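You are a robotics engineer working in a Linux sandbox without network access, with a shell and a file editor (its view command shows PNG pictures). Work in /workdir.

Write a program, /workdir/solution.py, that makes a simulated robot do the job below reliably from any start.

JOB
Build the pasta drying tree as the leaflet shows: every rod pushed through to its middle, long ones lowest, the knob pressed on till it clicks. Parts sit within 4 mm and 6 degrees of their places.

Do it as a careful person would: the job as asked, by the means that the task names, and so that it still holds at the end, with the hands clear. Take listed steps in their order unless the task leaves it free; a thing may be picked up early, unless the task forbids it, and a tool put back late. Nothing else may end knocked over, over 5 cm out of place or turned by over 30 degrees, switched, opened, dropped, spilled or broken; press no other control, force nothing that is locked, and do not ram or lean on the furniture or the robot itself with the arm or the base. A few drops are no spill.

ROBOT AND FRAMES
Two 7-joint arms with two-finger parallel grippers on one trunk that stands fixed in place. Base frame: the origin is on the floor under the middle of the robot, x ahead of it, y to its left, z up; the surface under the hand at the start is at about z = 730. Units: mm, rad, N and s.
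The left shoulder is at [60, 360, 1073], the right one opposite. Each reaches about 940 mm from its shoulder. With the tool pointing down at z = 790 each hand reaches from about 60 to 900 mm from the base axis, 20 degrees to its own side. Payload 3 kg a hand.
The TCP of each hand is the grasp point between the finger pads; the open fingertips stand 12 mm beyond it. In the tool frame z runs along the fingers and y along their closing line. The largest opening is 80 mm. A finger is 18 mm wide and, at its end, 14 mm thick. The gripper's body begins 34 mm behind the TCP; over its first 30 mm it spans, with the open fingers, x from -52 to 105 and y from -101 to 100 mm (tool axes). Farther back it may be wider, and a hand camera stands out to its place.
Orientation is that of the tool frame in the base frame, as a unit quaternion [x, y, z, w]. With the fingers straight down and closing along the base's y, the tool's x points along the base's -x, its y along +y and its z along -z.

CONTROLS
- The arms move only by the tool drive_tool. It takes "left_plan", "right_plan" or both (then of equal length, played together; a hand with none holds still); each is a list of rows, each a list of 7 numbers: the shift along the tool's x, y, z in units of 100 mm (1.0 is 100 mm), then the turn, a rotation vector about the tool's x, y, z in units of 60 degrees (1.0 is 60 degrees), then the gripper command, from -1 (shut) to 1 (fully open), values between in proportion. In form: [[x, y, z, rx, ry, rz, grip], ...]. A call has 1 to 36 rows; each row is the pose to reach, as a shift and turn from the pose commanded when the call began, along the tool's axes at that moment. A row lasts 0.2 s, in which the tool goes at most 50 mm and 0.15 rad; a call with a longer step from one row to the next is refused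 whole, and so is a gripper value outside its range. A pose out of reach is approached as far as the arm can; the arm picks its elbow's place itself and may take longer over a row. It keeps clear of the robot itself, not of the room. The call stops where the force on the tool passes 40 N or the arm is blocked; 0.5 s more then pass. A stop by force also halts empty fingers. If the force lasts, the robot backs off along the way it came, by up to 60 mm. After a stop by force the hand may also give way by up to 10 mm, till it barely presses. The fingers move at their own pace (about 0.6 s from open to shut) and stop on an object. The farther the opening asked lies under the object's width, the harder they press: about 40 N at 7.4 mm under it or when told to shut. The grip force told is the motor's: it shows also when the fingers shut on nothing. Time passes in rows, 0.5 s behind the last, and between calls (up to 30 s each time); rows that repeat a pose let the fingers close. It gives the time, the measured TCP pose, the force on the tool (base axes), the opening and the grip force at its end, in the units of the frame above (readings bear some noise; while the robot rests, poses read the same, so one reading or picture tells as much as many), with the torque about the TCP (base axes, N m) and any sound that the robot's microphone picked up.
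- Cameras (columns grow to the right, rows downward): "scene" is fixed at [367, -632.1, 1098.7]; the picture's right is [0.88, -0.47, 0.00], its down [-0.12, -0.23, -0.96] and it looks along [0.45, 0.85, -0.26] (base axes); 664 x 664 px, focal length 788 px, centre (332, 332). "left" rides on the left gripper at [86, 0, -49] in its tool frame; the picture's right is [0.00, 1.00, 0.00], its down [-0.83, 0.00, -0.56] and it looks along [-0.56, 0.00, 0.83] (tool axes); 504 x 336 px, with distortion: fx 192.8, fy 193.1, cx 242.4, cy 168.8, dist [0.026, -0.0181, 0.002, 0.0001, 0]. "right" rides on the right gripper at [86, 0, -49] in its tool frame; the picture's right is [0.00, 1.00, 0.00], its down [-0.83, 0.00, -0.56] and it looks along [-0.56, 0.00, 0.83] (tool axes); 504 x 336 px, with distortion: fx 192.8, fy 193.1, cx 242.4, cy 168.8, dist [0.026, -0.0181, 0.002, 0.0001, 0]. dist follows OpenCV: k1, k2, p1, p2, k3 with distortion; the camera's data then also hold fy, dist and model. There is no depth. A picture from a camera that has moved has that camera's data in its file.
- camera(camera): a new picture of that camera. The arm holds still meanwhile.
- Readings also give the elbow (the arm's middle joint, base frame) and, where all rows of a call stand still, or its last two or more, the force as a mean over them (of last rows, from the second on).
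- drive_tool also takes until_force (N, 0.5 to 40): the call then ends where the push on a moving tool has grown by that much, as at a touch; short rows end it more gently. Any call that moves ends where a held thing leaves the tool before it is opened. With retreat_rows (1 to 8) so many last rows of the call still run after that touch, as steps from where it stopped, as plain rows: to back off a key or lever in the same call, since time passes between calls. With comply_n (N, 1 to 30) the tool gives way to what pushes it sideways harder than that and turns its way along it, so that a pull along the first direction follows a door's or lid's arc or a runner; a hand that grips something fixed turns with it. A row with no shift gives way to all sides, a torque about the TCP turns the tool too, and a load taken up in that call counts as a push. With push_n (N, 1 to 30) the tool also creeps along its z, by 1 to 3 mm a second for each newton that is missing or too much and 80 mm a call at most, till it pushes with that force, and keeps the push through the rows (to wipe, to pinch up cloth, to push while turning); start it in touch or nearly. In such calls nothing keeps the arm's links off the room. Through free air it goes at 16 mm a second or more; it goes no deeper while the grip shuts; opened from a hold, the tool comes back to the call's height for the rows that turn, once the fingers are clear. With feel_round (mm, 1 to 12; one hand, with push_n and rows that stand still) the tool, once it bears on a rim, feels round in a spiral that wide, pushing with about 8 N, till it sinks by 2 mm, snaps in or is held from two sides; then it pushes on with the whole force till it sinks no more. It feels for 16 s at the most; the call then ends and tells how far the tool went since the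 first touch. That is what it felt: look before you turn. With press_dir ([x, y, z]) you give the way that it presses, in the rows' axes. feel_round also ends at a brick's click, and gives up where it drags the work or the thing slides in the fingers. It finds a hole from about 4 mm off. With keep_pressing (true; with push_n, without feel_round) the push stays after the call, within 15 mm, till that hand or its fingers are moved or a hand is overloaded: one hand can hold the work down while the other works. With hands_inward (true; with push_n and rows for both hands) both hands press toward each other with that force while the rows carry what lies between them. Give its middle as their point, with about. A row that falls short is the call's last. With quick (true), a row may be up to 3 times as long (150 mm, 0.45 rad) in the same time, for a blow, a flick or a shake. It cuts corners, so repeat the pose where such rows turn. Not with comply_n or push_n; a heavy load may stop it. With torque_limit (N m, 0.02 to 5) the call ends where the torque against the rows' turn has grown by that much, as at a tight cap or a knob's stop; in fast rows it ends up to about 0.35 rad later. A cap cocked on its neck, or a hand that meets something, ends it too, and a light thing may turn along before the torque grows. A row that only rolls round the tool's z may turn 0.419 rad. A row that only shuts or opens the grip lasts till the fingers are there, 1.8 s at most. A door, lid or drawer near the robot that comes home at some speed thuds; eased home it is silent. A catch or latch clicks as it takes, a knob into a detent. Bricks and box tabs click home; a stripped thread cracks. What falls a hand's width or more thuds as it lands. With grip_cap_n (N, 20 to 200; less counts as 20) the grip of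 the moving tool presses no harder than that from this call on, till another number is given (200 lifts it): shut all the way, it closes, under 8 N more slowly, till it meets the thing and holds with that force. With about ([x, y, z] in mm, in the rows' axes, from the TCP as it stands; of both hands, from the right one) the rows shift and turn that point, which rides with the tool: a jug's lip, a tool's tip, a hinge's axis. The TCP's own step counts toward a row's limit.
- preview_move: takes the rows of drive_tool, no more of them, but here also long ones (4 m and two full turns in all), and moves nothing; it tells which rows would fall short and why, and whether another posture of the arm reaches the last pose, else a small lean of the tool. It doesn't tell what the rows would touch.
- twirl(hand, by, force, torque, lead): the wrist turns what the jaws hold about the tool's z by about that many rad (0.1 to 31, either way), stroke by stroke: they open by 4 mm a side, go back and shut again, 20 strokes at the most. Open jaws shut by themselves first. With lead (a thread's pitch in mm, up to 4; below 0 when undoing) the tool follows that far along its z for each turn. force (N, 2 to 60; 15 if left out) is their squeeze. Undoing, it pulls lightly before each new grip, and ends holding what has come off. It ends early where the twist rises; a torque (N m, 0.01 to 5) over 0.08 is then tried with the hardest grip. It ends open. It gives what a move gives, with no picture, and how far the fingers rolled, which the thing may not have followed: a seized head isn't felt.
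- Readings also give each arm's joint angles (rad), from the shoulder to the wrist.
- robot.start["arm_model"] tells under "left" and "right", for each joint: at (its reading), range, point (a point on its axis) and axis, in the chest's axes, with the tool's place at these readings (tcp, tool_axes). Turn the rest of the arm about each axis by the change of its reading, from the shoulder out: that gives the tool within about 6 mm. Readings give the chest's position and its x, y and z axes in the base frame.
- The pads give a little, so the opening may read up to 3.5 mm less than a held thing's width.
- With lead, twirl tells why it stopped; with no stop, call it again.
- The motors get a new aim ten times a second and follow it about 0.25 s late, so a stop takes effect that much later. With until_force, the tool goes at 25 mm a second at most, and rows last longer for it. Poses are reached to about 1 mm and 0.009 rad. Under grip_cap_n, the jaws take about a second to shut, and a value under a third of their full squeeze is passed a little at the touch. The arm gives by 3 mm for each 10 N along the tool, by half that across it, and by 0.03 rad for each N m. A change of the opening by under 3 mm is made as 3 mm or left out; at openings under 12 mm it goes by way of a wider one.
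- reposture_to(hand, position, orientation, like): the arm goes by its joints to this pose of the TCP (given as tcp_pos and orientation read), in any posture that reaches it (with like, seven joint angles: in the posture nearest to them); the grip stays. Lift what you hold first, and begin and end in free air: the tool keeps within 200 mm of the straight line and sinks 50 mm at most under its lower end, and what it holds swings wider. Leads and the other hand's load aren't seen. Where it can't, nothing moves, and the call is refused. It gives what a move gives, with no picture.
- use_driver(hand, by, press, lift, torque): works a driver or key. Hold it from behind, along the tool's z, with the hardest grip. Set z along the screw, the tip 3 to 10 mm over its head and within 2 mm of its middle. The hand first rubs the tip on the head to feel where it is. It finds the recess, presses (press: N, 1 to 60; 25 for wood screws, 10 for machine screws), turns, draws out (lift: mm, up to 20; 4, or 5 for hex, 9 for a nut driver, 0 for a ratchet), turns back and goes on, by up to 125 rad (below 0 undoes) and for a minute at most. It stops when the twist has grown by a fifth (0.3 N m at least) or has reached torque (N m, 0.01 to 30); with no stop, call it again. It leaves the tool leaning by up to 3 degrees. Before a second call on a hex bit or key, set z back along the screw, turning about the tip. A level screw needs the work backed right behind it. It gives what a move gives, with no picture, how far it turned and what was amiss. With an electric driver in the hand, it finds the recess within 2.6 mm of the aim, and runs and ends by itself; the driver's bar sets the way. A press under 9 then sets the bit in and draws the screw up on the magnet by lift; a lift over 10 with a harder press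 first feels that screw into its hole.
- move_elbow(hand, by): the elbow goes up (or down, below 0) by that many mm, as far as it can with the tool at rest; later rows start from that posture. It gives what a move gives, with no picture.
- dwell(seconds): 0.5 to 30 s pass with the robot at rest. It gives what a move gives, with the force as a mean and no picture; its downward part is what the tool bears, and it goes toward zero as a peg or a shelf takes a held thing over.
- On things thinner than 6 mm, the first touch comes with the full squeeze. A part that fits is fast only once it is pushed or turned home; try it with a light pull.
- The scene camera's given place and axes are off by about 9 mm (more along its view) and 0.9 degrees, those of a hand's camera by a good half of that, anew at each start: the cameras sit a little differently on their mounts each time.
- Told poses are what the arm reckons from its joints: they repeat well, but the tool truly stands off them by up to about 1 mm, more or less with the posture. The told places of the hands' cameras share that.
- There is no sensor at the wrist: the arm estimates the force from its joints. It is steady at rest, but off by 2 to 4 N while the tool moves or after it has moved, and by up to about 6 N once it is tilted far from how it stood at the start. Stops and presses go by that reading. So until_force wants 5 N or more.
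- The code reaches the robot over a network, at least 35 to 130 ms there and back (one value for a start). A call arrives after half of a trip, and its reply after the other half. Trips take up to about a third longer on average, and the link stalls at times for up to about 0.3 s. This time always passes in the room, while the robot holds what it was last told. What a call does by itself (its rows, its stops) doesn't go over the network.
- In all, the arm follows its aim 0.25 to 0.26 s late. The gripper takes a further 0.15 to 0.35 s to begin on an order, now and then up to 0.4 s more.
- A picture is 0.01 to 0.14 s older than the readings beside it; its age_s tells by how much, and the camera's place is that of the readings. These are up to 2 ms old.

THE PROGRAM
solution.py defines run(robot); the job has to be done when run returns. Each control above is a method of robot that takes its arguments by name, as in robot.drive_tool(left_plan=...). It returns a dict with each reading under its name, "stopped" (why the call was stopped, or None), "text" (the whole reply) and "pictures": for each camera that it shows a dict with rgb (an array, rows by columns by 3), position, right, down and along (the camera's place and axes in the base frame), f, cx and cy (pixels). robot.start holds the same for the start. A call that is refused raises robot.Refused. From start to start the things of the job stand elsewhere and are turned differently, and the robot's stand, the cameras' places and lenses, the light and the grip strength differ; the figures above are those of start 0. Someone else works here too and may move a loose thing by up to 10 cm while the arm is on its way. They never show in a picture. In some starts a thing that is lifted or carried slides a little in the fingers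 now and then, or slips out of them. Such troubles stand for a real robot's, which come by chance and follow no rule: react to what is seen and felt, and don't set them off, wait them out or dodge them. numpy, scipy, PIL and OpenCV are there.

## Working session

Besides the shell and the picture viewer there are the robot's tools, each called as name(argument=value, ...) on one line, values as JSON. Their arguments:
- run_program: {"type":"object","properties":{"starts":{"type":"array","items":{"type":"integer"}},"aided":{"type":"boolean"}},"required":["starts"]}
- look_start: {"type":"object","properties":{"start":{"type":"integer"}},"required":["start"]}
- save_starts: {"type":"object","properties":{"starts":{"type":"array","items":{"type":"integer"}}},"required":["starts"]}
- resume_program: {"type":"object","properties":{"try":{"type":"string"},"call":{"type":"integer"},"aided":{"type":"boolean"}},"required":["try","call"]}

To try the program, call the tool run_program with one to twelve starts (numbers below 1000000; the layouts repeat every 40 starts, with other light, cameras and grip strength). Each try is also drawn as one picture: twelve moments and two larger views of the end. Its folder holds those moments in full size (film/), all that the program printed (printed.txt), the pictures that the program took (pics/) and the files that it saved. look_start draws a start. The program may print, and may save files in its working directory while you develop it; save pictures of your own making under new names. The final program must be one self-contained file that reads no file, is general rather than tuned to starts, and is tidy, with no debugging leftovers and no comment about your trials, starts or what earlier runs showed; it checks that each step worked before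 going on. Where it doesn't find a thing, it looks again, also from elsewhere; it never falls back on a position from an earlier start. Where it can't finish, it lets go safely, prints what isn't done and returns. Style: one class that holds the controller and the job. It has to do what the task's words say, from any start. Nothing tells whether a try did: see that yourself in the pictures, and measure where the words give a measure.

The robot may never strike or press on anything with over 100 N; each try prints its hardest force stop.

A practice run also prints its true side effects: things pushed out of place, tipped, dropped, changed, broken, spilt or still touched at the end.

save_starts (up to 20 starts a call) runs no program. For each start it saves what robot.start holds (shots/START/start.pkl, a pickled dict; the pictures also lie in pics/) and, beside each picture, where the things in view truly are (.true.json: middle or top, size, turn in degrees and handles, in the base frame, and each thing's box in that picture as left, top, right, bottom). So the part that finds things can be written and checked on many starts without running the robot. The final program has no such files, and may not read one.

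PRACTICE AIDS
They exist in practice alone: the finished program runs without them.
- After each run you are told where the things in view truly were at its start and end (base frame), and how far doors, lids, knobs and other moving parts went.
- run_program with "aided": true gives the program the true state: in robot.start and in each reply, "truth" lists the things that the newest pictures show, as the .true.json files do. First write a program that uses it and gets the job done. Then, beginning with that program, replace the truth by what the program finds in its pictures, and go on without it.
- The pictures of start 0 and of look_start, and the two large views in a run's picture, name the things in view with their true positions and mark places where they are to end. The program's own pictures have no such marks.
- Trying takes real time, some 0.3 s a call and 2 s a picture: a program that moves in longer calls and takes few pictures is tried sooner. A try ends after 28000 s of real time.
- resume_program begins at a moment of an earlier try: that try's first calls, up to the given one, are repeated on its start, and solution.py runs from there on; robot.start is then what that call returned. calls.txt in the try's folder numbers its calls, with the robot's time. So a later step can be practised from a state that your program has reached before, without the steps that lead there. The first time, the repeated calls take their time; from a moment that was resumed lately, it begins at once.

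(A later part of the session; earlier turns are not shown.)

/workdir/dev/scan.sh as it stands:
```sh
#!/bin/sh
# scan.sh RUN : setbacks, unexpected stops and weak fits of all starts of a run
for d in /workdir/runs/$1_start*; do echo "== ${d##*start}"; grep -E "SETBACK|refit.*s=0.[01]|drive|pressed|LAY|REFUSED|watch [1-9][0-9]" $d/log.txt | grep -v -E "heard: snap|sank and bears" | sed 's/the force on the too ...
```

run_program(starts=[370,371,372,373,374,375,376,377,378,379], aided=true)

```text
start 370: the program ran to its end; ended at 608 s after 555 calls; force stops 0; side effects: none; picture: runs/060_start370/film.png
truly, at the start (base frame, mm): marble foot middle [787.0, 157.0, 757.0], turned -88.0 degrees; drying tree post middle [900.0, 294.0, 758.0], turned 23.0 degrees; long drying rod middle [796.0, -118.0, 759.0], turned 2.0 degrees; long drying rod middle [792.0, 2.0, 759.0], turned 2.0 degrees; medium drying rod middle [799.0, -198.0, 759.0], turned 2.0 degrees; medium drying rod middle [795.0, -78.0, 759.0], turned 2.0 degrees; short drying rod middle [794.0, -38.0, 759.0], turned 2.0 degrees; short drying rod middle [797.0, -158.0, 759.0], turned 2.0 degrees; top knob middle [686.0, 453.0, 757.0], turned 89.0 degrees; black work board middle [788.0, 147.0, 746.0], turned -88.0 degrees
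truly, at the end (base frame, mm): marble foot middle [787.0, 157.0, 757.0], turned -88.0 degrees; drying tree post middle [787.0, 157.0, 871.0], turned 92.0 degrees; long drying rod middle [788.0, 156.0, 851.0], turned 92.0 degrees; long drying rod middle [788.0, 157.0, 873.0], turned 2.0 degrees; medium drying rod middle [788.0, 156.0, 895.0], turned 92.0 degrees; medium drying rod middle [789.0, 157.0, 917.0], turned 2.0 degrees; short drying rod middle [788.0, 156.0, 939.0], turned 92.0 degrees; short drying rod middle [787.0, 157.0, 961.0], turned 2.0 degrees; top knob middle [787.0, 157.0, 1003.0], turned 105.0 degrees
Setback: the right arm stopped on its way: stopped (right hand): the held thing left the tool; the commanded pose is now the measured one; looking again.
Setback: the yellow part did not come up; looking again.
The drying tree is built.

start 371: the program ran to its end; ended at 486 s after 477 calls; force stops 0; side effects: none; picture: runs/060_start371/film.png
truly, at the start (base frame, mm): marble foot middle [743.0, 145.0, 757.0], turned -90.0 degrees; drying tree post middle [870.0, 210.0, 758.0], turned -7.0 degrees; long drying rod middle [742.0, -130.0, 759.0], turned 0.0 degrees; long drying rod middle [742.0, -10.0, 759.0], turned 0.0 degrees; medium drying rod middle [742.0, -210.0, 759.0], turned 0.0 degrees; medium drying rod middle [742.0, -90.0, 759.0], turned 0.0 degrees; short drying rod middle [742.0, -50.0, 759.0], turned 0.0 degrees; short drying rod middle [742.0, -170.0, 759.0], turned 0.0 degrees; top knob middle [730.0, 469.0, 757.0], turned 99.0 degrees; black work board middle [743.0, 135.0, 746.0], turned -90.0 degrees
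truly, at the end (base frame, mm): marble foot middle [742.0, 145.0, 757.0], turned -90.0 degrees; drying tree post middle [743.0, 145.0, 871.0], turned 90.0 degrees; long drying rod middle [743.0, 145.0, 873.0], turned 0.0 degrees; long drying rod middle [742.0, 146.0, 851.0], turned 90.0 degrees; medium drying rod middle [742.0, 145.0, 895.0], turned 90.0 degrees; medium drying rod middle [741.0, 145.0, 917.0], turned 0.0 degrees; short drying rod middle [742.0, 145.0, 961.0], turned 0.0 degrees; short drying rod middle [742.0, 145.0, 939.0], turned 90.0 degrees; top knob middle [743.0, 145.0, 1003.0], turned 103.0 degrees
The drying tree is built.

start 372: the program ran to its end; ended at 504 s after 480 calls; force stops 0; side effects: none; picture: runs/060_start372/film.png
truly, at the start (base frame, mm): marble foot middle [760.0, 5.0, 757.0], turned -91.0 degrees; drying tree post middle [884.0, 103.0, 758.0], turned -176.0 degrees; long drying rod middle [757.0, -270.0, 759.0], turned -1.0 degrees; long drying rod middle [758.0, -150.0, 759.0], turned -1.0 degrees; medium drying rod middle [756.0, -350.0, 759.0], turned -1.0 degrees; medium drying rod middle [757.0, -230.0, 759.0], turned -1.0 degrees; short drying rod middle [758.0, -190.0, 759.0], turned -1.0 degrees; short drying rod middle [757.0, -310.0, 759.0], turned -1.0 degrees; top knob middle [697.0, 298.0, 757.0], turned -30.0 degrees; black work board middle [760.0, -5.0, 746.0], turned -91.0 degrees
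truly, at the end (base frame, mm): marble foot middle [760.0, 5.0, 757.0], turned -91.0 degrees; drying tree post middle [760.0, 6.0, 871.0], turned 89.0 degrees; long drying rod middle [760.0, 5.0, 873.0], turned -1.0 degrees; long drying rod middle [760.0, 6.0, 851.0], turned 89.0 degrees; medium drying rod middle [760.0, 5.0, 895.0], turned 89.0 degrees; medium drying rod middle [761.0, 5.0, 917.0], turned -1.0 degrees; short drying rod middle [760.0, 5.0, 961.0], turned 0.0 degrees; short drying rod middle [760.0, 4.0, 939.0], turned 89.0 degrees; top knob middle [760.0, 6.0, 1003.0], turned 72.0 degrees
The drying tree is built.

start 373: the program ran to its end; ended at 467 s after 471 calls; force stops 0; side effects: none; picture: runs/060_start373/film.png
truly, at the start (base frame, mm): marble foot middle [760.0, 182.0, 757.0], turned -88.0 degrees; drying tree post middle [853.0, 413.0, 758.0], turned 26.0 degrees; long drying rod middle [768.0, -93.0, 759.0], turned 2.0 degrees; long drying rod middle [765.0, 27.0, 759.0], turned 2.0 degrees; medium drying rod middle [771.0, -173.0, 759.0], turned 2.0 degrees; medium drying rod middle [767.0, -53.0, 759.0], turned 2.0 degrees; short drying rod middle [766.0, -13.0, 759.0], turned 2.0 degrees; short drying rod middle [770.0, -133.0, 759.0], turned 2.0 degrees; top knob middle [716.0, 345.0, 757.0], turned 119.0 degrees; black work board middle [760.0, 172.0, 746.0], turned -88.0 degrees
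truly, at the end (base frame, mm): marble foot middle [760.0, 182.0, 757.0], turned -88.0 degrees; drying tree post middle [760.0, 182.0, 871.0], turned 92.0 degrees; long drying rod middle [759.0, 182.0, 873.0], turned 2.0 degrees; long drying rod middle [760.0, 182.0, 851.0], turned 92.0 degrees; medium drying rod middle [759.0, 182.0, 895.0], turned 92.0 degrees; medium drying rod middle [760.0, 182.0, 917.0], turned 2.0 degrees; short drying rod middle [760.0, 182.0, 961.0], turned 2.0 degrees; short drying rod middle [760.0, 182.0, 939.0], turned 92.0 degrees; top knob middle [760.0, 182.0, 1003.0], turned 108.0 degrees
The drying tree is built.

start 374: the program ran to its end; ended at 503 s after 520 calls; force stops 0; side effects: none; picture: runs/060_start374/film.png
truly, at the start (base frame, mm): marble foot middle [785.0, 130.0, 757.0], turned -85.0 degrees; drying tree post middle [891.0, 196.0, 758.0], turned 174.0 degrees; long drying rod middle [808.0, -144.0, 759.0], turned 5.0 degrees; long drying rod middle [798.0, -24.0, 759.0], turned 5.0 degrees; medium drying rod middle [815.0, -223.0, 759.0], turned 5.0 degrees; medium drying rod middle [805.0, -104.0, 759.0], turned 5.0 degrees; short drying rod middle [802.0, -64.0, 759.0], turned 5.0 degrees; short drying rod middle [812.0, -183.0, 759.0], turned 5.0 degrees; top knob middle [680.0, 133.0, 757.0], turned -41.0 degrees; black work board middle [786.0, 121.0, 746.0], turned -85.0 degrees
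truly, at the end (base frame, mm): marble foot middle [785.0, 130.0, 757.0], turned -85.0 degrees; drying tree post middle [786.0, 131.0, 871.0], turned 95.0 degrees; long drying rod middle [785.0, 131.0, 873.0], turned 5.0 degrees; long drying rod middle [786.0, 131.0, 851.0], turned 95.0 degrees; medium drying rod middle [786.0, 132.0, 895.0], turned 95.0 degrees; medium drying rod middle [785.0, 131.0, 917.0], turned 5.0 degrees; short drying rod middle [786.0, 130.0, 961.0], turned 4.0 degrees; short drying rod middle [785.0, 132.0, 939.0], turned 95.0 degrees; top knob middle [786.0, 131.0, 1003.0], turned 73.0 degrees
The drying tree is built.

start 375: the program ran to its end; ended at 481 s after 481 calls; force stops 0; side effects: none; picture: runs/060_start375/film.png
truly, at the start (base frame, mm): marble foot middle [792.0, 103.0, 757.0], turned -92.0 degrees; drying tree post middle [903.0, 353.0, 758.0], turned -12.0 degrees; long drying rod middle [781.0, -172.0, 759.0], turned -2.0 degrees; long drying rod middle [786.0, -52.0, 759.0], turned -2.0 degrees; medium drying rod middle [778.0, -252.0, 759.0], turned -2.0 degrees; medium drying rod middle [783.0, -132.0, 759.0], turned -2.0 degrees; short drying rod middle [784.0, -92.0, 759.0], turned -2.0 degrees; short drying rod middle [780.0, -212.0, 759.0], turned -2.0 degrees; top knob middle [756.0, 459.0, 757.0], turned -113.0 degrees; black work board middle [791.0, 93.0, 746.0], turned -92.0 degrees
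truly, at the end (base frame, mm): marble foot middle [792.0, 103.0, 757.0], turned -92.0 degrees; drying tree post middle [792.0, 103.0, 871.0], turned 88.0 degrees; long drying rod middle [791.0, 102.0, 873.0], turned -2.0 degrees; long drying rod middle [791.0, 102.0, 851.0], turned 88.0 degrees; medium drying rod middle [791.0, 102.0, 895.0], turned 88.0 degrees; medium drying rod middle [792.0, 102.0, 917.0], turned -2.0 degrees; short drying rod middle [792.0, 103.0, 961.0], turned -2.0 degrees; short drying rod middle [792.0, 103.0, 939.0], turned 88.0 degrees; top knob middle [792.0, 103.0, 1003.0], turned 74.0 degrees
The drying tree is built.

start 376: the program ran to its end; ended at 627 s after 568 calls; force stops 0; side effects: none; picture: runs/060_start376/film.png
truly, at the start (base frame, mm): marble foot middle [740.0, 63.0, 757.0], turned -87.0 degrees; drying tree post middle [797.0, 367.0, 758.0], turned 79.0 degrees; long drying rod middle [753.0, -211.0, 759.0], turned 3.0 degrees; long drying rod middle [747.0, -91.0, 759.0], turned 3.0 degrees; medium drying rod middle [757.0, -291.0, 759.0], turned 3.0 degrees; medium drying rod middle [751.0, -171.0, 759.0], turned 3.0 degrees; short drying rod middle [749.0, -131.0, 759.0], turned 3.0 degrees; short drying rod middle [755.0, -251.0, 759.0], turned 3.0 degrees; top knob middle [658.0, 359.0, 757.0], turned -163.0 degrees; black work board middle [740.0, 53.0, 746.0], turned -87.0 degrees
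truly, at the end (base frame, mm): marble foot middle [740.0, 63.0, 757.0], turned -87.0 degrees; drying tree post middle [740.0, 63.0, 871.0], turned 93.0 degrees; long drying rod middle [739.0, 63.0, 851.0], turned 93.0 degrees; long drying rod middle [739.0, 63.0, 873.0], turned 3.0 degrees; medium drying rod middle [740.0, 63.0, 917.0], turned 3.0 degrees; medium drying rod middle [740.0, 63.0, 895.0], turned 93.0 degrees; short drying rod middle [740.0, 63.0, 961.0], turned 3.0 degrees; short drying rod middle [739.0, 63.0, 939.0], turned 93.0 degrees; top knob middle [740.0, 63.0, 1003.0], turned 100.0 degrees
Setback: the green part has slid to the fingertips; looking again.
Setback: the red part did not come up; looking again.
The drying tree is built.

start 377: the program ran to its end; ended at 541 s after 495 calls; force stops 0; side effects: none; picture: runs/060_start377/film.png
truly, at the start (base frame, mm): marble foot middle [724.0, 63.0, 757.0], turned -91.0 degrees; drying tree post middle [810.0, 178.0, 758.0], turned -178.0 degrees; long drying rod middle [720.0, -212.0, 759.0], turned -1.0 degrees; long drying rod middle [722.0, -92.0, 759.0], turned -1.0 degrees; medium drying rod middle [718.0, -292.0, 759.0], turned -1.0 degrees; medium drying rod middle [720.0, -172.0, 759.0], turned -1.0 degrees; short drying rod middle [721.0, -132.0, 759.0], turned -1.0 degrees; short drying rod middle [719.0, -252.0, 759.0], turned -1.0 degrees; top knob middle [702.0, 232.0, 757.0], turned -35.0 degrees; black work board middle [724.0, 53.0, 746.0], turned -91.0 degrees
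truly, at the end (base frame, mm): marble foot middle [724.0, 63.0, 757.0], turned -91.0 degrees; drying tree post middle [724.0, 63.0, 871.0], turned 89.0 degrees; long drying rod middle [724.0, 63.0, 873.0], turned -1.0 degrees; long drying rod middle [724.0, 63.0, 851.0], turned 89.0 degrees; medium drying rod middle [725.0, 64.0, 895.0], turned 89.0 degrees; medium drying rod middle [724.0, 63.0, 917.0], turned -1.0 degrees; short drying rod middle [724.0, 65.0, 939.0], turned 89.0 degrees; short drying rod middle [725.0, 63.0, 961.0], turned -1.0 degrees; top knob middle [724.0, 63.0, 1003.0], turned 81.0 degrees
The drying tree is built.

start 378: the program ran to its end; ended at 484 s after 491 calls; force stops 0; side effects: none; picture: runs/060_start378/film.png
truly, at the start (base frame, mm): marble foot middle [732.0, 61.0, 757.0], turned -88.0 degrees; drying tree post middle [804.0, 308.0, 758.0], turned -81.0 degrees; long drying rod middle [741.0, -214.0, 759.0], turned 2.0 degrees; long drying rod middle [737.0, -94.0, 759.0], turned 2.0 degrees; medium drying rod middle [744.0, -294.0, 759.0], turned 2.0 degrees; medium drying rod middle [740.0, -174.0, 759.0], turned 2.0 degrees; short drying rod middle [738.0, -134.0, 759.0], turned 2.0 degrees; short drying rod middle [742.0, -254.0, 759.0], turned 2.0 degrees; top knob middle [616.0, 142.0, 757.0], turned 161.0 degrees; black work board middle [732.0, 51.0, 746.0], turned -88.0 degrees
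truly, at the end (base frame, mm): marble foot middle [732.0, 61.0, 757.0], turned -88.0 degrees; drying tree post middle [732.0, 61.0, 871.0], turned 92.0 degrees; long drying rod middle [731.0, 60.0, 851.0], turned 92.0 degrees; long drying rod middle [731.0, 60.0, 873.0], turned 2.0 degrees; medium drying rod middle [731.0, 61.0, 895.0], turned 92.0 degrees; medium drying rod middle [731.0, 60.0, 917.0], turned 2.0 degrees; short drying rod middle [731.0, 61.0, 939.0], turned 92.0 degrees; short drying rod middle [731.0, 60.0, 961.0], turned 2.0 degrees; top knob middle [732.0, 61.0, 1003.0], turned 104.0 degrees
The drying tree is built.

start 379: the program ran to its end; ended at 632 s after 584 calls; force stops 0; side effects: none; picture: runs/060_start379/film.png
truly, at the start (base frame, mm): marble foot middle [778.0, 125.0, 757.0], turned -91.0 degrees; drying tree post middle [909.0, 247.0, 758.0], turned 176.0 degrees; long drying rod middle [773.0, -150.0, 759.0], turned -1.0 degrees; long drying rod middle [775.0, -30.0, 759.0], turned -1.0 degrees; medium drying rod middle [772.0, -230.0, 759.0], turned -1.0 degrees; medium drying rod middle [774.0, -110.0, 759.0], turned -1.0 degrees; short drying rod middle [774.0, -70.0, 759.0], turned -1.0 degrees; short drying rod middle [772.0, -190.0, 759.0], turned -1.0 degrees; top knob middle [701.0, 455.0, 757.0], turned -176.0 degrees; black work board middle [777.0, 115.0, 746.0], turned -91.0 degrees
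truly, at the end (base frame, mm): marble foot middle [778.0, 125.0, 757.0], turned -91.0 degrees; drying tree post middle [778.0, 125.0, 871.0], turned 89.0 degrees; long drying rod middle [777.0, 125.0, 873.0], turned -1.0 degrees; long drying rod middle [777.0, 125.0, 851.0], turned 89.0 degrees; medium drying rod middle [777.0, 125.0, 895.0], turned 89.0 degrees; medium drying rod middle [777.0, 125.0, 917.0], turned -1.0 degrees; short drying rod middle [777.0, 126.0, 939.0], turned 89.0 degrees; short drying rod middle [777.0, 125.0, 961.0], turned -2.0 degrees; top knob middle [778.0, 125.0, 1003.0], turned 70.0 degrees
Setback: the knob part has been moved; looking again.
Setback: the knob part has been moved; looking again.
Setback: the knob part has been moved; looking again.
The drying tree is built.
```

```bash
cd /workdir; cp dev/p*.py dev/bak/; dev/scan.sh 060; grep -n -i "knob" runs/060_start379/log.txt | cut -c1-200 | grep -v SURVEY
```

```text
== 370
 260.3 SETBACK the right arm stopped on its way: stopped (right hand): the held thing left the tool; the commanded pose is now the
 304.3  refit#62 yellow  s=0.06 n=375 moved [3.8 1.6 1.3] [-0.3 -0.5  0. ]
 326.5  drive right False stopped in row 5 (right hand): the held thing left the tool; the commanded pose is now the [] F [-0.7  0
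 326.5 SETBACK the yellow part did not come up ['do', 'fetch', 'lift']
 374.0  refit#71 yellow  s=0.10 n=572 moved [-7.3  5.1  1.7] [-1.1  0.4 -0. ]
== 371
  93.0  drive left False stopped in row 3 (left hand): FORCE [-3.   0.3 -1.5] left 4.5 w 31.9 []
== 372
== 373
== 374
  72.4 LAY DOWN
  82.4  drive left False stopped in row 7 (left hand): FORCE [-0.1 -0.6  0.3] left 3.4 w 30.0 []
== 375
== 376
  95.5  drive left False stopped in row 3 (left hand): FORCE [ 2.4 -4.8 -1.6] left 5.1 w 31.9 []
 143.1  drive right False stopped in row 6 (right hand): FORCE [-0.2 -2.   0. ] left 7.8 w 8.0 []
 146.2 SETBACK the green part has slid to the fingertips ['do', 'fetch', 'lift']
 435.6  drive right False stopped in row 5 (right hand): the held thing left the tool; the commanded pose is now the [] F [-0.2 -1
 435.6 SETBACK the red part did not come up ['do', 'fetch', 'lift']
 481.3  refit#95 red  s=0.09 n=486 moved [-1.6 -1.1  1.7] [ 0.3 -0.6 -0. ]
== 377
  78.4 LAY DOWN
  89.6  drive left False stopped in row 7 (left hand): FORCE [-1.1 -0.2  0.7] left 4.1 w 29.6 []
== 378
== 379
  94.8  drive left False stopped in row 3 (left hand): FORCE [-0.7 -1.3  0.7] left 5.8 w 32.4 []
 369.8 SETBACK the knob part has been moved ['do', 'fetch', 'take']
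2:  30.6 plan knob left at27 tilt10 cam+1 lean0 op49 c3.4 1s at [693.1 454.3 763.2]
131: 361.4 DO the knob onto the post
132: 361.4 plan knob left at27 tilt10 cam+1 lean0 op49 c3.4 1s at [693.1 454.3 763.2]
133: 367.2  refit#89 knob  s=0.40 n=107 moved [ 0.9 -3.3  4.1] [1.4 0.  0. ]
134: 369.8  refit#90 knob  s=0.27 n=85 moved [0.2 9.7 3.7] [21.5 -0.  -2.7]
135: 369.8 SETBACK the knob part has been moved ['do', 'fetch', 'take']
136: 414.5  refit#97 knob  s=0.34 n=121 moved [ 0.4 -8.6  1.5] [-19.4  -0.6   0.1]
138: 414.5 DO the knob onto the post
139: 414.5 plan knob left at27 tilt10 cam+1 lean0 op49 c3.3 1s at [687.  450.1 763.5]
140: 428.3  refit#98 knob  s=0.40 n=75 moved [ 0.1 -1.2 -1.7] [-2.8  0.1 -0. ]
141: 431.6  refit#99 knob  s=0.28 n=82 moved [-0.   8.6  3.7] [20.3  0.1 -2.7]
142: 431.6 SETBACK the knob part has been moved ['do', 'fetch', 'take']
143: 477.1  refit#106 knob  s=0.29 n=125 moved [-1.5 -2.2  0.1] [-4.1  3.3 -0.1]
145: 477.1 DO the knob onto the post
146: 477.1 plan knob left at27 tilt10 cam+1 lean0 op49 c3.2 1s at [687.3 449.1 763.5]
147: 490.6  refit#107 knob  s=0.41 n=77 moved [ 0.5 -5.5 -1.2] [-14.1  -0.1   0. ]
148: 493.3  refit#108 knob  s=0.36 n=78 moved [ 0.6 -1.5 -0.1] [-2.8 -0.   0. ]
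149: 493.3 SETBACK the knob part has been moved ['do', 'fetch', 'take']
150: 533.3  refit#115 knob  s=0.32 n=127 moved [ 0.7 -0.2  1.5] [ 1.5 -2.9 -0. ]
152: 533.3 DO the knob onto the post
153: 533.3 plan knob left at27 tilt10 cam+1 lean0 op49 c3.1 1s at [688.1 449.9 760.5]
154: 546.0  refit#116 knob  s=0.40 n=84 moved [ 0.1  0.2 -1.2] [-0.5  0.1 -0. ]
155: 548.7  refit#117 knob  s=0.33 n=86 moved [ 0.2 -0.  -0.1] [-0.1  0.1 -0. ]
160: 568.2  refit#119 knob held s=0.32 n=129 moved [-1.   0.3  2.3] [-0.8  2.  -0. ]
166: 615.9  refit#129 knob  s=0.33 n=149 moved [-4.   0.8  0.7] [-0.3 -0.6  0. ]
```

```bash
cd /workdir/dev && cat rd.py; cat p2_vision.py
```

```text
"""Offline access to a run's dump: s,views = at(run,index[,state_index])"""
import sys,pickle,time,glob,functools as _f; sys.path.insert(0,'/workdir/dev')
exec(''.join(open(f'/workdir/dev/{f}.py').read() for f in ('p1_base','p2_vision','p3_motion','p4_look','p5_plan','p6_job')))
_v=open('/workdir/dev/vis.py').read(); exec(_v[_v.index('def overlay'):])
np.set_printoptions(precision=2,suppress=True,linewidth=200)
@_f.lru_cache(2)
def load(run):
    p=glob.glob(f'/workdir/runs/{run}*/dump*.pkl')[0]; f=open(p,'rb'); a=pickle.load(f); d=[]
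    if not p.endswith('2.pkl'): return a
    while f.peek(1): d.append(pickle.load(f))
    return a,d
def at(run,n,later=0):
    start,dump=load(run); s=PastaTree(SimpleNamespace(start=start)); pics,st=dump[n]; st2=dump[min(n+later,len(dump)-1)][1]
    for k,(T,g) in st2['cams'].items(): s.cameras[k].pose=T; s.cameras[k].gain=g
    for k,a in s.arms.items(): a.tool,a.q,a.width,a.opening,a.aim=st['arms'][k]
    for k,T,h in st2['parts']:
        p=new_part(k,T); s.parts.append(p)
        if h: p.hand=s.arms[h]; p.hand.held=p
    if s.parts: s.near_edge=s.parts[0].pose[0,3]-150
    return s,s.views_of(pics)
if __name__=='__main__':
    # rd.py run later n n n ... -> dev/v/m.png
    ims=[]
    for n in sys.argv[3:]:
        s,V=at(sys.argv[1],int(n),int(sys.argv[2]))
        for v in V:
            im=overlay(v,[p for p in s.parts if p.kind not in('board','leaflet')],2,scenery=s.parts,screens=True); cv2.putText(im,n,(5,25),0,.9,(255,255,0),2); ims.append(im)
    sheet('m',ims,2,(780,520))


# ---------------------------------------------------------------- edge models
# An edge sample is a row: point, tangent, the normals of the two faces that meet there, the way out
# of its tone, its tone, and when it shows: as an outline only, with either face, or with both faces.
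OUTLINE, CREASE, INLAY = range(3)
TONES = ("wood", "white", "dark", "red", "green", "yellow")


def samples(point, tangent, face_a, face_b, tone, shows, out=None):
    vectors = np.broadcast_arrays(point, tangent, face_a, face_b, np.add(face_a, face_b) if out is None else out)
    rows = np.concatenate(vectors, -1).reshape(-1, 15)
    return np.c_[rows, np.tile((TONES.index(tone), shows), (len(rows), 1))]


def box_edges(centre, half, tone, spacing, trim=1.5, shows=CREASE):
    rows = []
    for k, a, b in itertools.product(range(3), (-1, 1), (-1, 1)):
        along, face_a, face_b = np.roll(np.eye(3), -k, 0) * ((1,), (a,), (b,))
        if half[k] > trim:
            run = np.linspace(trim - half[k], half[k] - trim, int(2 * half[k] / spacing) + 2)
            points = centre + (face_a + face_b) * half + run[:, None] * along
            rows.append(samples(points, along, face_a, face_b, tone, shows))
    return np.vstack(rows)


def ring(count, offset=0.0):
    angles = (np.arange(count) + offset) * 2 * np.pi / count
    return np.c_[np.cos(angles), np.sin(angles), np.zeros(count)]


def turned_edges(outline, tones, spacings):
    """Edges of a turned piece; its outline (z, radius) has a tone and a spacing for each stretch."""
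    outline = np.array(outline, float)
    slopes = unit(np.diff(outline, axis=0))
    faces = [lambda out, s=s: out * s[0] - Z * s[1] for s in slopes]
    rows, out, coarse = [], ring(36), ring(24)
    for k, (tone, spacing) in enumerate(zip(tones, np.broadcast_to(spacings, len(tones)))):
        count = max(int((outline[k + 1, 0] - outline[k, 0]) / spacing + 0.5), 0)
        for share in (np.arange(count) + 0.5) / max(count, 1):
            z, radius = outline[k] + share * (outline[k + 1] - outline[k])
            rows.append(samples(out * radius + z * Z, Z * slopes[k, 0] + out * slopes[k, 1],
                                faces[k](ring(36, -0.5)), faces[k](ring(36, 0.5)), tone, OUTLINE))
        if k and np.cross(np.r_[slopes[k - 1], 0], np.r_[slopes[k], 0])[2] < 0:
            rows.append(samples(coarse * outline[k, 1] + outline[k, 0] * Z, np.cross(Z, coarse),
                                faces[k - 1](coarse), faces[k](coarse), tone, OUTLINE))
    return np.vstack(rows)


def pit_edges(wall, out, up, bevel):
    """Where the dark of a bevelled hole ends: below the bevel, or on the rim where that hides the bevel."""
    return np.r_[samples(wall - up * bevel, np.cross(up, out), up, unit(up - out), "dark", INLAY, out),
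                 samples(wall + out * bevel, np.cross(up, out), up, unit(up - out), "dark", OUTLINE, out)]


def bore_mouths():
    """Poses of the twelve bore mouths on the post, z out of the face."""
    return [frame(height * Z + side * POST_HALF * np.eye(3)[axis], side * np.eye(3)[axis], Z)
            for height, axis, _ in BORES for side in (1, -1)]


def edges_of(kind):
    if kind == "board":
        return box_edges(-Z * (BOARD_Z - TABLE_Z) / 2, (*BOARD_HALF, (BOARD_Z - TABLE_Z) / 2), "dark", 12, 20, OUTLINE)
    if kind == "leaflet":
        sheet = box_edges(Z * LEAFLET_HALF[1], (0.2, *LEAFLET_HALF), "white", 12, 5, OUTLINE)
        sheet[:, :15] = (sheet[:, :15].reshape(-1, 3) @ turn(Y, LEAFLET_LEAN)[:3, :3].T).reshape(-1, 15)
        return sheet
    if kind == "foot":
        rim = box_edges(0 * Z, (*SOCKET_HALF, 0), "dark", 2, 2)
        rim = rim[rim[:, 14] > 0]
        return np.r_[box_edges(-Z * FOOT_HEIGHT / 2, (FOOT_HALF, FOOT_HALF, FOOT_HEIGHT / 2), "white", 4, 3),
                     pit_edges(rim[:, :3], rim[:, 12:15] - Z, Z, SOCKET_BEVEL)]
    if kind == "post":
        peg = [(POST_LENGTH + 1, PEG_RADIUS), (POST_LENGTH + PEG_LENGTH - 1.2, PEG_RADIUS),
               (POST_LENGTH + PEG_LENGTH, PEG_RADIUS - 1.2), (POST_LENGTH + PEG_LENGTH, 0)]
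        rows = [box_edges(Z * POST_LENGTH / 2, (POST_HALF, POST_HALF, POST_LENGTH / 2), "wood", 4),
                turned_edges(peg, ["wood"] * 3, 3)]
        tenon = box_edges(-Z * TENON_LENGTH / 2, (*TENON_HALF, TENON_LENGTH / 2), "wood", 3, 2.5, OUTLINE)
        rows.append(tenon[tenon[:, 2] < -1])
        rows += [pit_edges(apply(mouth, ring(16) * BORE_RADIUS), ring(16) @ mouth[:3, :3].T, mouth[:3, 2], BORE_BEVEL)
                 for mouth in bore_mouths()]
        return np.vstack(rows)
    if kind == "knob":
        return turned_edges([(0, 0), *KNOB_OUTLINE], ["red"] * len(KNOB_OUTLINE), 2.5)
    end, tip = ROD_LENGTH[kind] / 2, ROD_LENGTH[kind] / 2 - ROD_TIP
    half = [(tip, ROD_RADIUS), (end - ROD_BEVEL, ROD_RADIUS), (end, ROD_RADIUS - ROD_BEVEL), (end, 0)]
    outline = [(-z, radius) for z, radius in half[::-1]] + half
    rows, out = [turned_edges(outline, [kind] * 3 + ["wood"] + [kind] * 3, (2.5,) * 3 + (5,) + (2.5,) * 3)], ring(24)
    rows += [samples(out * ROD_RADIUS + way * tip, np.cross(Z, out), out, out, kind, INLAY, -way) for way in (Z, -Z)]
    return np.vstack(rows)


EDGES = {kind: edges_of(kind) for kind in ("board", "leaflet", "foot", "post", "knob", *ROD_LENGTH)}

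# ---------------------------------------------------------------- pictures
# Whatever a fit may move is a node with a pose. A chain of nodes leads from the base frame to a camera
# or to a part; a "stand" is a hand at the time of a picture.
GAMMA = 1.5  # With this power of the pixel values a blurred edge stays in its place.


def ramp(value, low, high):
    return np.clip((value - low) / (high - low), 0, 1)


def tones_of(rgb):
    """How much each pixel looks like each of the TONES."""
    hue, saturation, value = cv2.split(cv2.cvtColor(cv2.GaussianBlur(np.float32(rgb), (0, 0), 0.7), cv2.COLOR_RGB2HSV))
    hue = (hue + 60) % 360 - 60
    coloured = ramp(saturation * value, 0.035, 0.08)
    return np.dstack([
        ramp(hue, 12, 20) * ramp(hue, 48, 41) * ramp(saturation, 0.12, 0.28) * coloured,
        ramp(saturation, 0.4, 0.24) * ramp(value, 0.28, 0.5),
        ramp(value, 0.5, 0.3),
        ramp(hue, -35, -20) * ramp(hue, 16, 9) * ramp(saturation, 0.35, 0.55) * coloured,
        ramp(hue, 70, 90) * ramp(hue, 170, 150) * ramp(saturation, 0.2, 0.38) * coloured,
        ramp(hue, 38, 43) * ramp(hue, 75, 65) * ramp(saturation, 0.35, 0.55) * ramp(value, 0.15, 0.3),
    ]).astype(np.float32)


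def make_view(picture, chain, stands, screens):
    rgb = np.asarray(picture["rgb"], np.float32) / 255
    return SimpleNamespace(
        rgb=rgb ** GAMMA, tones=tones_of(rgb * chain[-1].gain), chain=chain, stands=stands, screens=screens,
        focal=np.array((picture["f"], picture.get("fy", picture["f"]))),
        centre=np.array((picture["cx"], picture["cy"])), dist=np.array(picture.get("dist", [0.0] * 5)))


def balance_white(views, neutral):
    """Sets the gains of the views' camera so that these points come out grey."""
    colours = []
    for view in views:
        pixels, seen = project(view, neutral)
        colours.append(read(cv2.blur(view.rgb, (3, 3)), pixels[None])[0][seen] ** (1 / GAMMA) + 1e-3)
    colours = np.vstack(colours)
    colours = colours[(colours.max(1) < 0.98) & (colours.min(1) > 0.55 * colours.max(1))]
    if len(colours) > 20:
        gain = views[0].chain[-1].gain = 1 / np.median(colours / colours.mean(1, keepdims=True), 0)
        for view in views:
            view.tones = tones_of(view.rgb ** (1 / GAMMA) * gain)


def told_pose(picture):
    return frame(picture["position"], picture["along"], np.array(picture["right"]))


def end_of(chain):
    return np.linalg.multi_dot([np.eye(4), np.eye(4)] + [node.pose for node in chain])


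def chain_of(part, view):
    return [part] if part.hand is None else [view.stands[part.hand.side], part]


def project(view, points):
    """Pixels of points in the base frame, and which of them are in the picture."""
    local = apply(inv(end_of(view.chain)), points)
    x, y = np.moveaxis(np.clip(local[..., :2] / np.maximum(local[..., 2:], 1), -2, 2), -1, 0)
    k1, k2, p1, p2, k3 = view.dist
    r2 = x * x + y * y
    radial = 1 + r2 * (k1 + r2 * (k2 + r2 * k3))
    pixels = view.centre + view.focal * np.stack([x * radial + 2 * p1 * x * y + p2 * (r2 + 2 * x * x),
                                                  y * radial + 2 * p2 * x * y + p1 * (r2 + 2 * y * y)], -1)
    inside = ((pixels > 2) & (pixels < np.array(view.rgb.shape[1::-1]) - 3)).all(-1)
    return pixels, inside & (local[..., 2] > 15) & (r2 < 2.7)


def rays_of(view, pixels):
    lens = np.array([(view.focal[0], 0, view.centre[0]), (0, view.focal[1], view.centre[1]), Z])
    flat = cv2.undistortPoints(np.reshape(pixels, (-1, 1, 2)).astype(float), lens, view.dist)[:, 0]
    return unit(np.c_[flat, np.ones(len(flat))]) @ end_of(view.chain)[:3, :3].T


def read(image, pixels):
    """The image's values at a two-dimensional array of pixels."""
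    return cv2.remap(image, pixels.astype(np.float32), None, cv2.INTER_LINEAR, borderMode=cv2.BORDER_REPLICATE)


def hidden(eye, points, blocks):
    """Which points lie in or behind the blocks."""
    covered = np.zeros(points.shape[:-1], bool)
    for T, half, radius in blocks:
        start, way = (eye - T[:3, 3]) @ T[:3, :3], (points - eye) @ T[:3, :3] + 1e-9
        grown = half + min(radius, max((abs(start) - half).max() - 1, 0))
        a, b = (-grown - start) / way, (grown - start) / way
        enter, leave = np.minimum(a, b).max(-1), np.maximum(a, b).min(-1)
        covered |= (enter < leave) & (enter < 1) & (leave > 0)
    return covered


def showing(view, part, scenery):
    """The edge samples of a part that the view should show; other parts of the scenery may hide some."""
    T, eye = end_of(chain_of(part, view)), end_of(view.chain)[:3, 3]
    edges = EDGES[part.kind]
    sight = apply(inv(T), eye) - edges[:, :3]
    distance = np.linalg.norm(sight, axis=1)
    facing = np.einsum("nfk,nk->nf", edges[:, 6:12].reshape(-1, 2, 3), sight) / distance[:, None]
    front = facing > 0
    thin = (front & (facing * 30 * view.focal[0] < 4 * distance[:, None])).any(1)
    face_on = facing[:, 0] > 0.3
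    outline, crease, inlay = front[:, 0] != front[:, 1], front.any(1) & ~thin, face_on & front[:, 1]
    chosen = np.choose(edges[:, 16].astype(int), (outline, crease, inlay))
    if part.kind != "board":
        chosen &= face_on | (edges[:, 15] != TONES.index("dark"))
    edges = edges[chosen & (abs((sight * edges[:, 3:6]).sum(1)) < 0.998 * distance)]
    points = apply(T, edges[:, :3])
    others = [other for other in scenery if other is not part and other.kind != "board"]
    screens = view.screens + [(B, half, radius + 0.8) for other in others
                              for B, half, radius in part_blocks(other.kind, end_of(chain_of(other, view)))]
    seen = project(view, points)[1] & ~hidden(eye, points, screens)
    if part.kind == "post":
        seen &= (edges[:, 16] == INLAY) | ~hidden(eye, points, [(*part_blocks("post", T)[0][:2], -0.1)])
    if part.kind == "knob":
        ball, way = KNOB_BALL * Z - edges[:, :3], unit(apply(inv(T), eye) - edges[:, :3])
        seen &= ((ball * way).sum(1) < 0) | (np.linalg.norm(np.cross(ball, way), axis=1) > 13)
    return edges[seen]


def match_edges(view, part, edges, reach):
    """For each edge sample: its point, how its pixel moves across the edge with that point, how far off
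    the picture's edge is, how clear that edge is (0 to 1), and its share among samples that crowd it.

    The unit is a pixel; close by it is more.
    """
    T = end_of(chain_of(part, view))
    points = apply(T, edges[:, :3])
    pixels = project(view, points)[0]
    slope = np.stack([project(view, points + 0.05 * axis)[0] - pixels for axis in np.eye(3)], -1) / 0.05
    along = unit(np.einsum("nij,nj->ni", slope, edges[:, 3:6] @ T[:3, :3].T) + 1e-9)
    across = along[:, ::-1] * (1, -1)
    across *= np.sign(np.einsum("ni,nij,nj->n", across, slope, edges[:, 12:15] @ T[:3, :3].T) + 1e-12)[:, None]
    stride = np.maximum(0.7 * np.linalg.norm(np.einsum("ni,nij->nj", across, slope), axis=1, keepdims=True), 1)
    offsets = np.arange(-int(2 * reach) - 7, int(2 * reach) + 8) / 2
    line = pixels[:, None] + offsets[:, None] * (across * stride)[:, None]
    colour = sum(read(view.rgb, line + shift * along[:, None]) for shift in (-1, 0, 1)) / 3
    change = np.linalg.norm(ndimage.gaussian_filter1d(colour, 1.2, axis=1, order=1), axis=-1)
    contrast = change / (ndimage.gaussian_filter1d(colour.max(-1), 2, axis=1) + 0.02) ** (1 - 1 / GAMMA)
    tones = read(view.tones, line)
    tone = np.take_along_axis(tones, edges[:, 15, None, None].astype(int), 2)[..., 0]
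    if part.hand and part.kind in ROD_LENGTH:  # Seen lengthwise, a rod may glare.
        grazing = abs(unit(points - end_of(view.chain)[:3, 3]) @ T[:3, 2] * edges[:, 5]) > 0.85
        tone = np.minimum(tone + grazing[:, None] * tones[..., TONES.index("white")], 1)
    inner, outer = np.roll(tone, 3, 1), np.roll(tone, -3, 1)
    plain = np.isin(edges[:, 15], (TONES.index("wood"), TONES.index("white")))[:, None]
    clear = contrast / (contrast + 0.03) * (0.15 + 0.85 * inner) * (1 - np.where(plain, 0.35, 0.7) * outer)
    peak = (change >= np.roll(change, 1, 1)) & (change > np.roll(change, -1, 1)) & (abs(offsets) <= reach + 0.5)
    best = np.argmax(peak * clear * np.exp(-0.5 * (offsets / reach) ** 2), 1).clip(1, len(offsets) - 2)
< truncated lines 276-298 >
...os((len(points), len(weights)))
            for sign, chain in ((1, chain_of(part, view)), (-1, view.chain)):
                for k, node in enumerate(chain):
                    if id(node) in slot:
                        axes, pivot = end_of(chain[:k])[:3, :3], end_of(chain[:k + 1])[:3, 3]
                        J[:, slot[id(node)]] += sign * np.c_[slope @ axes, np.cross(points - pivot, slope) @ axes]
            matches.append((J, off, clear * share))
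        J, off, clear = map(np.concatenate, zip(*matches))
        drift = np.concatenate([np.r_[node.pose[:3, 3] - mean[:3, 3], step_of(node.pose @ inv(mean))[3:]]
                                for (node, _), mean in zip(free, means)])
        step = np.zeros(len(weights))
        for width in (reach, reach / 2, reach / 3, reach / 3):
            weight = clear / (1 + ((off - J @ step) / width) ** 2) ** 2 / width
            stiffness = J.T @ (J * weight[:, None]) + np.diag(weights)
            step = np.linalg.solve(stiffness, J.T @ (weight * off) - weights * drift)
        for (node, _), move in zip(free, step.reshape(-1, 6)):
            node.pose = pose(node.pose[:3, 3] + move[:3], nudge(move)[:3, :3] @ node.pose[:3, :3])
    for (node, _), mean in zip(free, means):
        if getattr(node, "kind", None) in ROUND:
            node.pose = frame(node.pose[:3, 3], node.pose[:3, 2], mean[:3, 0])


def support(views, part, scenery=(), reach=1.0):
    """How well the views bear out a part's pose (0 to 1), and by how many edge samples."""
    total, count = 0.0, 0.0
    for view in views:
        edges = showing(view, part, scenery)
        if len(edges):
            off, clear, share = match_edges(view, part, edges, 1.5 * reach)[2:]
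            total, count = total + share @ (clear * np.exp(-0.5 * (off / reach) ** 2)), count + share.sum()
    return total / (count + 10), round(count)


def credit(views, part):
    """A factor for choosing among poses: a knob's neck has to look red where it stands out from the ball."""
    total, count = 2.0, 2
    for view in views if part.kind == "knob" else ():
        T, eye = end_of(chain_of(part, view)), end_of(view.chain)[:3, 3]
        neck = apply(T, ring(8) * 8 + 3 * Z)
        pixels, seen = project(view, neck)
        seen &= ~hidden(eye, neck, view.screens)
        seen &= np.linalg.norm(np.cross(apply(T, KNOB_BALL * Z) - eye, unit(neck - eye)), axis=1) > 16
        total, count = total + seen @ read(view.tones, pixels[None])[0, :, TONES.index("red")], count + seen.sum()
    return 0.3 + 0.7 * total / count


# ---------------------------------------------------------------- finding things
FLAT = (15, 15, 0.05, 1e-4, 1e-4, 0.1)
FREE = (8, 8, 8, 0.2, 0.2, 0.2)
PINCHED = {"post": (8, 0.6, 8, 0.025, 0.2, 0.025), **dict.fromkeys(ROD_LENGTH, (8, 0.4, 8, 0.001, 0.2, 0.005))}
RESTING = (6, 6, 0.7, 0.01, 0.01, 0.15)
SEATED = (1.5, 1.5, 1.5, 0.02, 0.02, 0.02)
STANDING = {"foot": (2, 2, 0.3, 0.003, 0.003, 0.02), "post": (2, 2, 0.4, 0.01, 0.01, 0.01)}
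MOUNTED = (6, 6, 6, 0.012, 0.012, 0.012)
STAND = (0.6, 0.6, 0.6, 0.002, 0.002, 0.002)
# The least support with which a part counts as found, as seen where it is expected, and as still standing.
FOUND = {"knob": 0.22, **dict.fromkeys(("foot", "post", *ROD_LENGTH), 0.32)}
SEEN = {kind: 0.8 * level for kind, level in FOUND.items()}
STILL_THERE = 0.19


def new_part(kind, T):
    return SimpleNamespace(kind=kind, pose=T, hand=None)


def best_place(views, mix, height, pattern, yaws):
    """The level pose at this height where a pattern of rectangles (centre, half size, weight) best meets
    a mix of tones, and its score."""
    cell = 4.0
    grid = np.dstack(np.meshgrid(np.arange(350, 1400, cell), np.arange(-700, 900, cell), [height], indexing="ij"))
    total, count = 0.0, 0.3
    for view in views:
        pixels, seen = project(view, grid)
        seen &= ~hidden(end_of(view.chain)[:3, 3], grid, view.screens)
        image = view.tones @ np.float32([mix.get(tone, 0) for tone in TONES])
        total, count = total + seen * read(image, pixels), count + seen
    span = int(max(np.hypot(*np.add(np.abs(centre), half)) for centre, half, _ in pattern) / cell)
    around = np.moveaxis(np.mgrid[-span:span + 1, -span:span + 1], 0, -1) * cell
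    best = (-np.inf, None)
    for yaw in yaws:
        local = around @ turn(Z, yaw)[:2, :2]
        patches = [(abs(local - centre) < half).all(-1) for centre, half, _ in pattern]
        kernel = sum(patch * weight / patch.sum() for patch, (_, _, weight) in zip(patches, pattern))
        score = cv2.filter2D(total / count, -1, kernel, borderType=cv2.BORDER_CONSTANT)
        at = np.unravel_index(score.argmax(), score.shape)
        best = max(best, (score[at], pose(grid[at]) @ turn(Z, yaw)), key=lambda pair: pair[0])
    return best


def bands(half, offset, width, weight):
    """Four rectangles along the sides of a rectangle."""
    return ([((side * (half[0] + offset), 0), (width / 2, half[1]), weight / 4) for side in (1, -1)]
            + [((0, side * (half[1] + offset)), (half[0], width / 2), weight / 4) for side in (1, -1)])


def find_foot(views):
    pattern = bands((55, 55), -10, 40, 1) + bands((FOOT_HALF, FOOT_HALF), 25, 20, -1)
    yaws = np.arange(-45, 45, 5) * DEG
    score, T = best_place(views, {"white": 1, "dark": -1}, BOARD_Z + FOOT_HEIGHT / 2, pattern, yaws)
    return new_part("foot", shifted(T, Z * FOOT_HEIGHT / 2)) if score > 0.6 else None


def find_board(views):
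    pattern = bands(BOARD_HALF, -12, 20, 1) + bands(BOARD_HALF, 15, 20, -1) + [((0, 0), BOARD_HALF, 1)]
    score, T = best_place(views, {"dark": 1, "wood": -1}, BOARD_Z - 3, pattern, np.arange(-30, 31, 1.5) * DEG)
    return new_part("board", shifted(T, 3 * Z)) if score > 0.8 else None


def find_leaflet(views):
    half = LEAFLET_HALF[0]
    pattern = [((30, 0), (26, half), 1), ((-20, 0), (16, half), -0.6)]
    pattern += [((20, side * (half + 35)), (20, 20), -0.2) for side in (1, -1)]
    _, T = best_place(views, {"white": 1, "wood": -1, "dark": -0.3}, TABLE_Z, pattern, np.arange(-45, 46, 3) * DEG)
    leaflet = new_part("leaflet", T)
    fit(views, [leaflet], [(leaflet, FLAT)], (), (12, 8, 6, 4, 3, 2))
    return leaflet if support(views, leaflet, (), 2)[0] > 0.15 else None


def pit_map(view):
    """How much each pixel looks like a bore: a small dark spot in wood."""
    size = int(22 * view.focal[0] / max(np.linalg.norm(end_of(view.chain)[:3, 3] - (800, 150, 780)), 250)) | 1
    disc = cv2.getStructuringElement(cv2.MORPH_ELLIPSE, (size, size))
    light = cv2.GaussianBlur(view.rgb[..., 0], (0, 0), 0.7) + 0.01
    darker = 1 - light / cv2.morphologyEx(light, cv2.MORPH_CLOSE, disc)
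    return ramp(darker, 0.3, 0.8) * ramp(cv2.blur(view.tones[..., TONES.index("wood")], (size, size)), 0.25, 0.5)


def spots(views, maps, areas, most):
    """Points on which blobs of several views agree, the surest first; areas bounds a blob's square mm."""
    lines = []
    for view, image in zip(views, maps):
        _, _, stats, centres = cv2.connectedComponentsWithStats((image > 0.45).astype(np.uint8))
        sizes = stats[1:, cv2.CC_STAT_AREA]
        keep = (sizes >= 4) & (sizes < 6000)
        if keep.any():
            camera, rays = end_of(view.chain), rays_of(view, centres[1:][keep])
            lines.append((camera[:3, 3], rays, sizes[keep] * (rays @ camera[:3, 2]) ** 3 / view.focal[0] ** 2))
    points = [np.zeros((0, 3))]
    for (eye_a, a, size_a), (eye_b, b, size_b) in itertools.combinations(lines, 2):
        cosine, base_a, base_b = a @ b.T, (a @ (eye_b - eye_a))[:, None], b @ (eye_b - eye_a)
        far_a = (base_a - cosine * base_b) / (1.000001 - cosine ** 2)
        far_b = cosine * far_a - base_b
        on_a, on_b = eye_a + a[:, None] * far_a[..., None], eye_b + b * far_b[..., None]
        good = (np.linalg.norm(on_a - on_b, axis=-1) < 4) & (abs(cosine) < 0.985) & (far_a > 0) & (far_b > 0)
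        for area in (size_a[:, None] * far_a ** 2, size_b * far_b ** 2):
            good &= (area > areas[0]) & (area < areas[1])
        points.append((on_a + on_b)[good] / 2)
    points = np.vstack(points)
    points = points[(abs(points - (750, 100, 870)) < (400, 850, 143)).all(1)]
    found = []
    while len(points) and len(found) < most:
        groups = KDTree(points).query_ball_point(points, 5)
        found.append(points[max(groups, key=len)].mean(0))
        points = points[np.linalg.norm(points - found[-1], axis=1) > 7]
    return found


def probe(views, maps, points, normals=None):
    """How far the maps bear out sets of points (sets, points, 3), summed over the views that face them."""
    total = 0.0
    for view, image in zip(views, maps):
        eye = end_of(view.chain)[:3, 3]
        pixels, seen = project(view, points)
        seen &= ~hidden(eye, points, view.screens)
        if normals is not None:
            seen &= (unit(eye - points) * normals).sum(-1) > 0.35
        total = total + (seen * (read(image, pixels) - 0.25)).sum(1)
    return total


def post_guesses(views):
    maps = [pit_map(view) for view in views]
    guesses = []
    for a, b in itertools.permutations(spots(views, maps, (20, 260), 30), 2):
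        if abs(np.linalg.norm(b - a) - (BORES[2][0] - BORES[0][0])) < 4:
            level = frame(a, b - a, Z if abs(unit(b - a)[2]) < 0.7 else X)
            guesses += [level @ turn(Z, roll) @ pose((1 - POST_HALF, 0, -height)) @ turn(Z, axis * np.pi / 2)
                        for roll in np.arange(12) * 30 * DEG for height, axis, _ in BORES[:4]]
    shape = part_balls("post")
    guesses = [T for T in guesses if TABLE_Z - 8 < (moved_balls(T, shape) @ (0, 0, 1, -1)).min() < BOARD_Z + 40]
    if not guesses:
        return []
    mouths = np.array(guesses)[:, None] @ np.array(bore_mouths())
    maps = [cv2.dilate(image, np.ones((3, 3))) for image in maps]
    score = probe(views, maps, mouths[..., :3, 3] - mouths[..., :3, 2], mouths[..., :3, 2])
    return [guesses[k] for k in np.argsort(-score)]


def rod_guesses(views, kind):
    maps = [np.ascontiguousarray(view.tones[..., TONES.index(kind)]) for view in views]
    tips = spots(views, maps, (60, 800), 12)
    return [frame((a + b) / 2, b - a, Z + 0.01 * X) for a, b in itertools.combinations(tips, 2)
            if abs(np.linalg.norm(b - a) - ROD_LENGTH[kind] + ROD_TIP) < 9]


def knob_guesses(views, scenery):
    maps = [np.ascontiguousarray(view.tones[..., TONES.index("red")]) for view in views]
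    ways = [*(ring(8) - 0.09 * Z), Z]
    rods = blocks_of(rod for rod in scenery if rod.kind == "red" and rod.hand is None)
    return [frame(spot, way, Z + 0.01 * X) @ pose(-22 * Z) for spot in spots(views, maps, (550, 2400), 12)
            if clearance(np.r_[spot, 0][None], rods) > 8 for way in ways]


def same_place(a, b):
    tilt = abs(a.pose[:3, 2] @ b.pose[:3, 2]) if a.kind in ROD_LENGTH else a.pose[:3, 2] @ b.pose[:3, 2]
    return np.linalg.norm(middle_of(a.kind, a.pose) - middle_of(b.kind, b.pose)) < 7 and tilt > 0.95


def find_parts(views, kind, scenery):
    """The parts of a kind that the views show and the scenery doesn't hold yet, the surest first."""
    if kind in ROD_LENGTH:
        guesses = rod_guesses(views, kind)
    else:
        guesses = post_guesses(views) if kind == "post" else knob_guesses(views, scenery)
    tried, found = [other for other in scenery if other.kind == kind], []
    for T in guesses:
        part = new_part(kind, T)
        if len(found) < 18 and not any(same_place(part, other) for other in tried):
            tried.append(new_part(kind, T))
            fit(views, [part], [(part, FREE)], scenery, (4, 3, 2, 1.5))
            part.support = support(views, part, scenery)[0]
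            found.append(part)
    if kind == "post" and found:
        best = max(found, key=lambda part: part.support)
        best.support = refit(views, best, FREE, scenery)
    kept = [other for other in scenery if other.kind == kind]
    known = len(kept)
    for part in sorted(found, key=lambda part: -part.support * credit(views, part)):
        if part.support > FOUND[kind] and not any(same_place(part, other) for other in kept):
            kept.append(part)
    return kept[known:]


def swung_poses(views, rod):
    """The likeliest poses of a held rod that may have swung and slid in the fingers, going by its coloured tips."""
    angles = np.arange(-90, 90, 1.5) * DEG
    swings = np.array([[pose(sag * Z) @ turn(Y, angle) for sag in range(-4, 13, 4)] for angle in angles])
    poses = swings[:, :, None] @ rod.pose @ np.array([pose(shift * Z) for shift in range(-30, 31, 5)])
    tips = np.outer((1, -1), ROD_LENGTH[rod.kind] / 2 - np.linspace(2, ROD_TIP - 2, 5)).ravel()
    score = 0.0
    for view in views:
        points = moved_balls(view.stands[rod.hand.side].pose @ poses, balls([0], [0], tips, 0))[..., :3]
        colour = cv2.blur(view.tones[..., TONES.index(rod.kind)], (3, 3))
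        score = score + probe([view], [colour], points.reshape(-1, len(tips), 3)).reshape(poses.shape[:3])
    peaks = score == ndimage.maximum_filter(score, 3)
    return list(poses[peaks][np.argsort(-score[peaks])[:10]])


def other_poses(views, part):
    """Poses to which a part may have slid in the fingers, or with which it could be mistaken."""
    T = part.pose
    if part.kind == "knob":
        ball, axis = pose(middle_of("knob", T)), Y if part.hand else Z
        return [ball @ turn(axis, angle * DEG) @ inv(ball) @ T for angle in (-25, 25, -55, 55, -100, 100, 180)]
    poses = [T @ pose(shift * Z) for shift in (-9, 9)]
    if part.kind in ROD_LENGTH:
        return poses + (swung_poses(views, part) if part.hand else [])
    screws = [T @ pose(k * (BORES[1][0] - BORES[0][0]) * Z) @ turn(Z, k * np.pi / 2) for k in (-1, 1, 0, -2, 2, -3, 3)]
    if part.hand:
        swings = [turn(Y, angle * DEG) for angle in (0, -4, 4, -9, 9, -15, 15, -23, 23, -33, 33)]
        sunk = [T @ pose(-shift * Z) for shift in range(18, 55, 9)]
        return screws[:2] + sunk + [swung @ slid for swung in swings for slid in (T, *poses)]
    flip = frame((BORES[0][0] + BORES[-1][0]) * Z, -Z, Y)
    return poses if T[2, 2] > 0.9 else poses + screws[:5] + [screw @ flip for screw in screws]


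def loosened(part, leeway=FREE):
    """A part with its leeway for a fit. A held rod or post is first set square between the pads."""
    if part.hand and part.kind in PINCHED:
        part.pose, leeway = squared(part.pose), PINCHED[part.kind]
    return part, leeway


def refit(views, part, leeway, scenery, trust=0.04):
    """Fits a part from its pose and from other likely ones, which have to do better by trust. Gives its support."""
    results = []
    for k, part.pose in enumerate([part.pose, *other_poses(views, part)]):
        fit(views, [part], [loosened(part, leeway)], scenery)
        score = support(views, part, scenery)[0]
        results.append((score * credit(views, part) + trust * (k == 0), (score, part.pose)))
    score, part.pose = best_of(results)
    return score
```

```bash
cd /workdir/dev && python3 rd.py 060_start379 1 89 90
```

```text
(no output)
```

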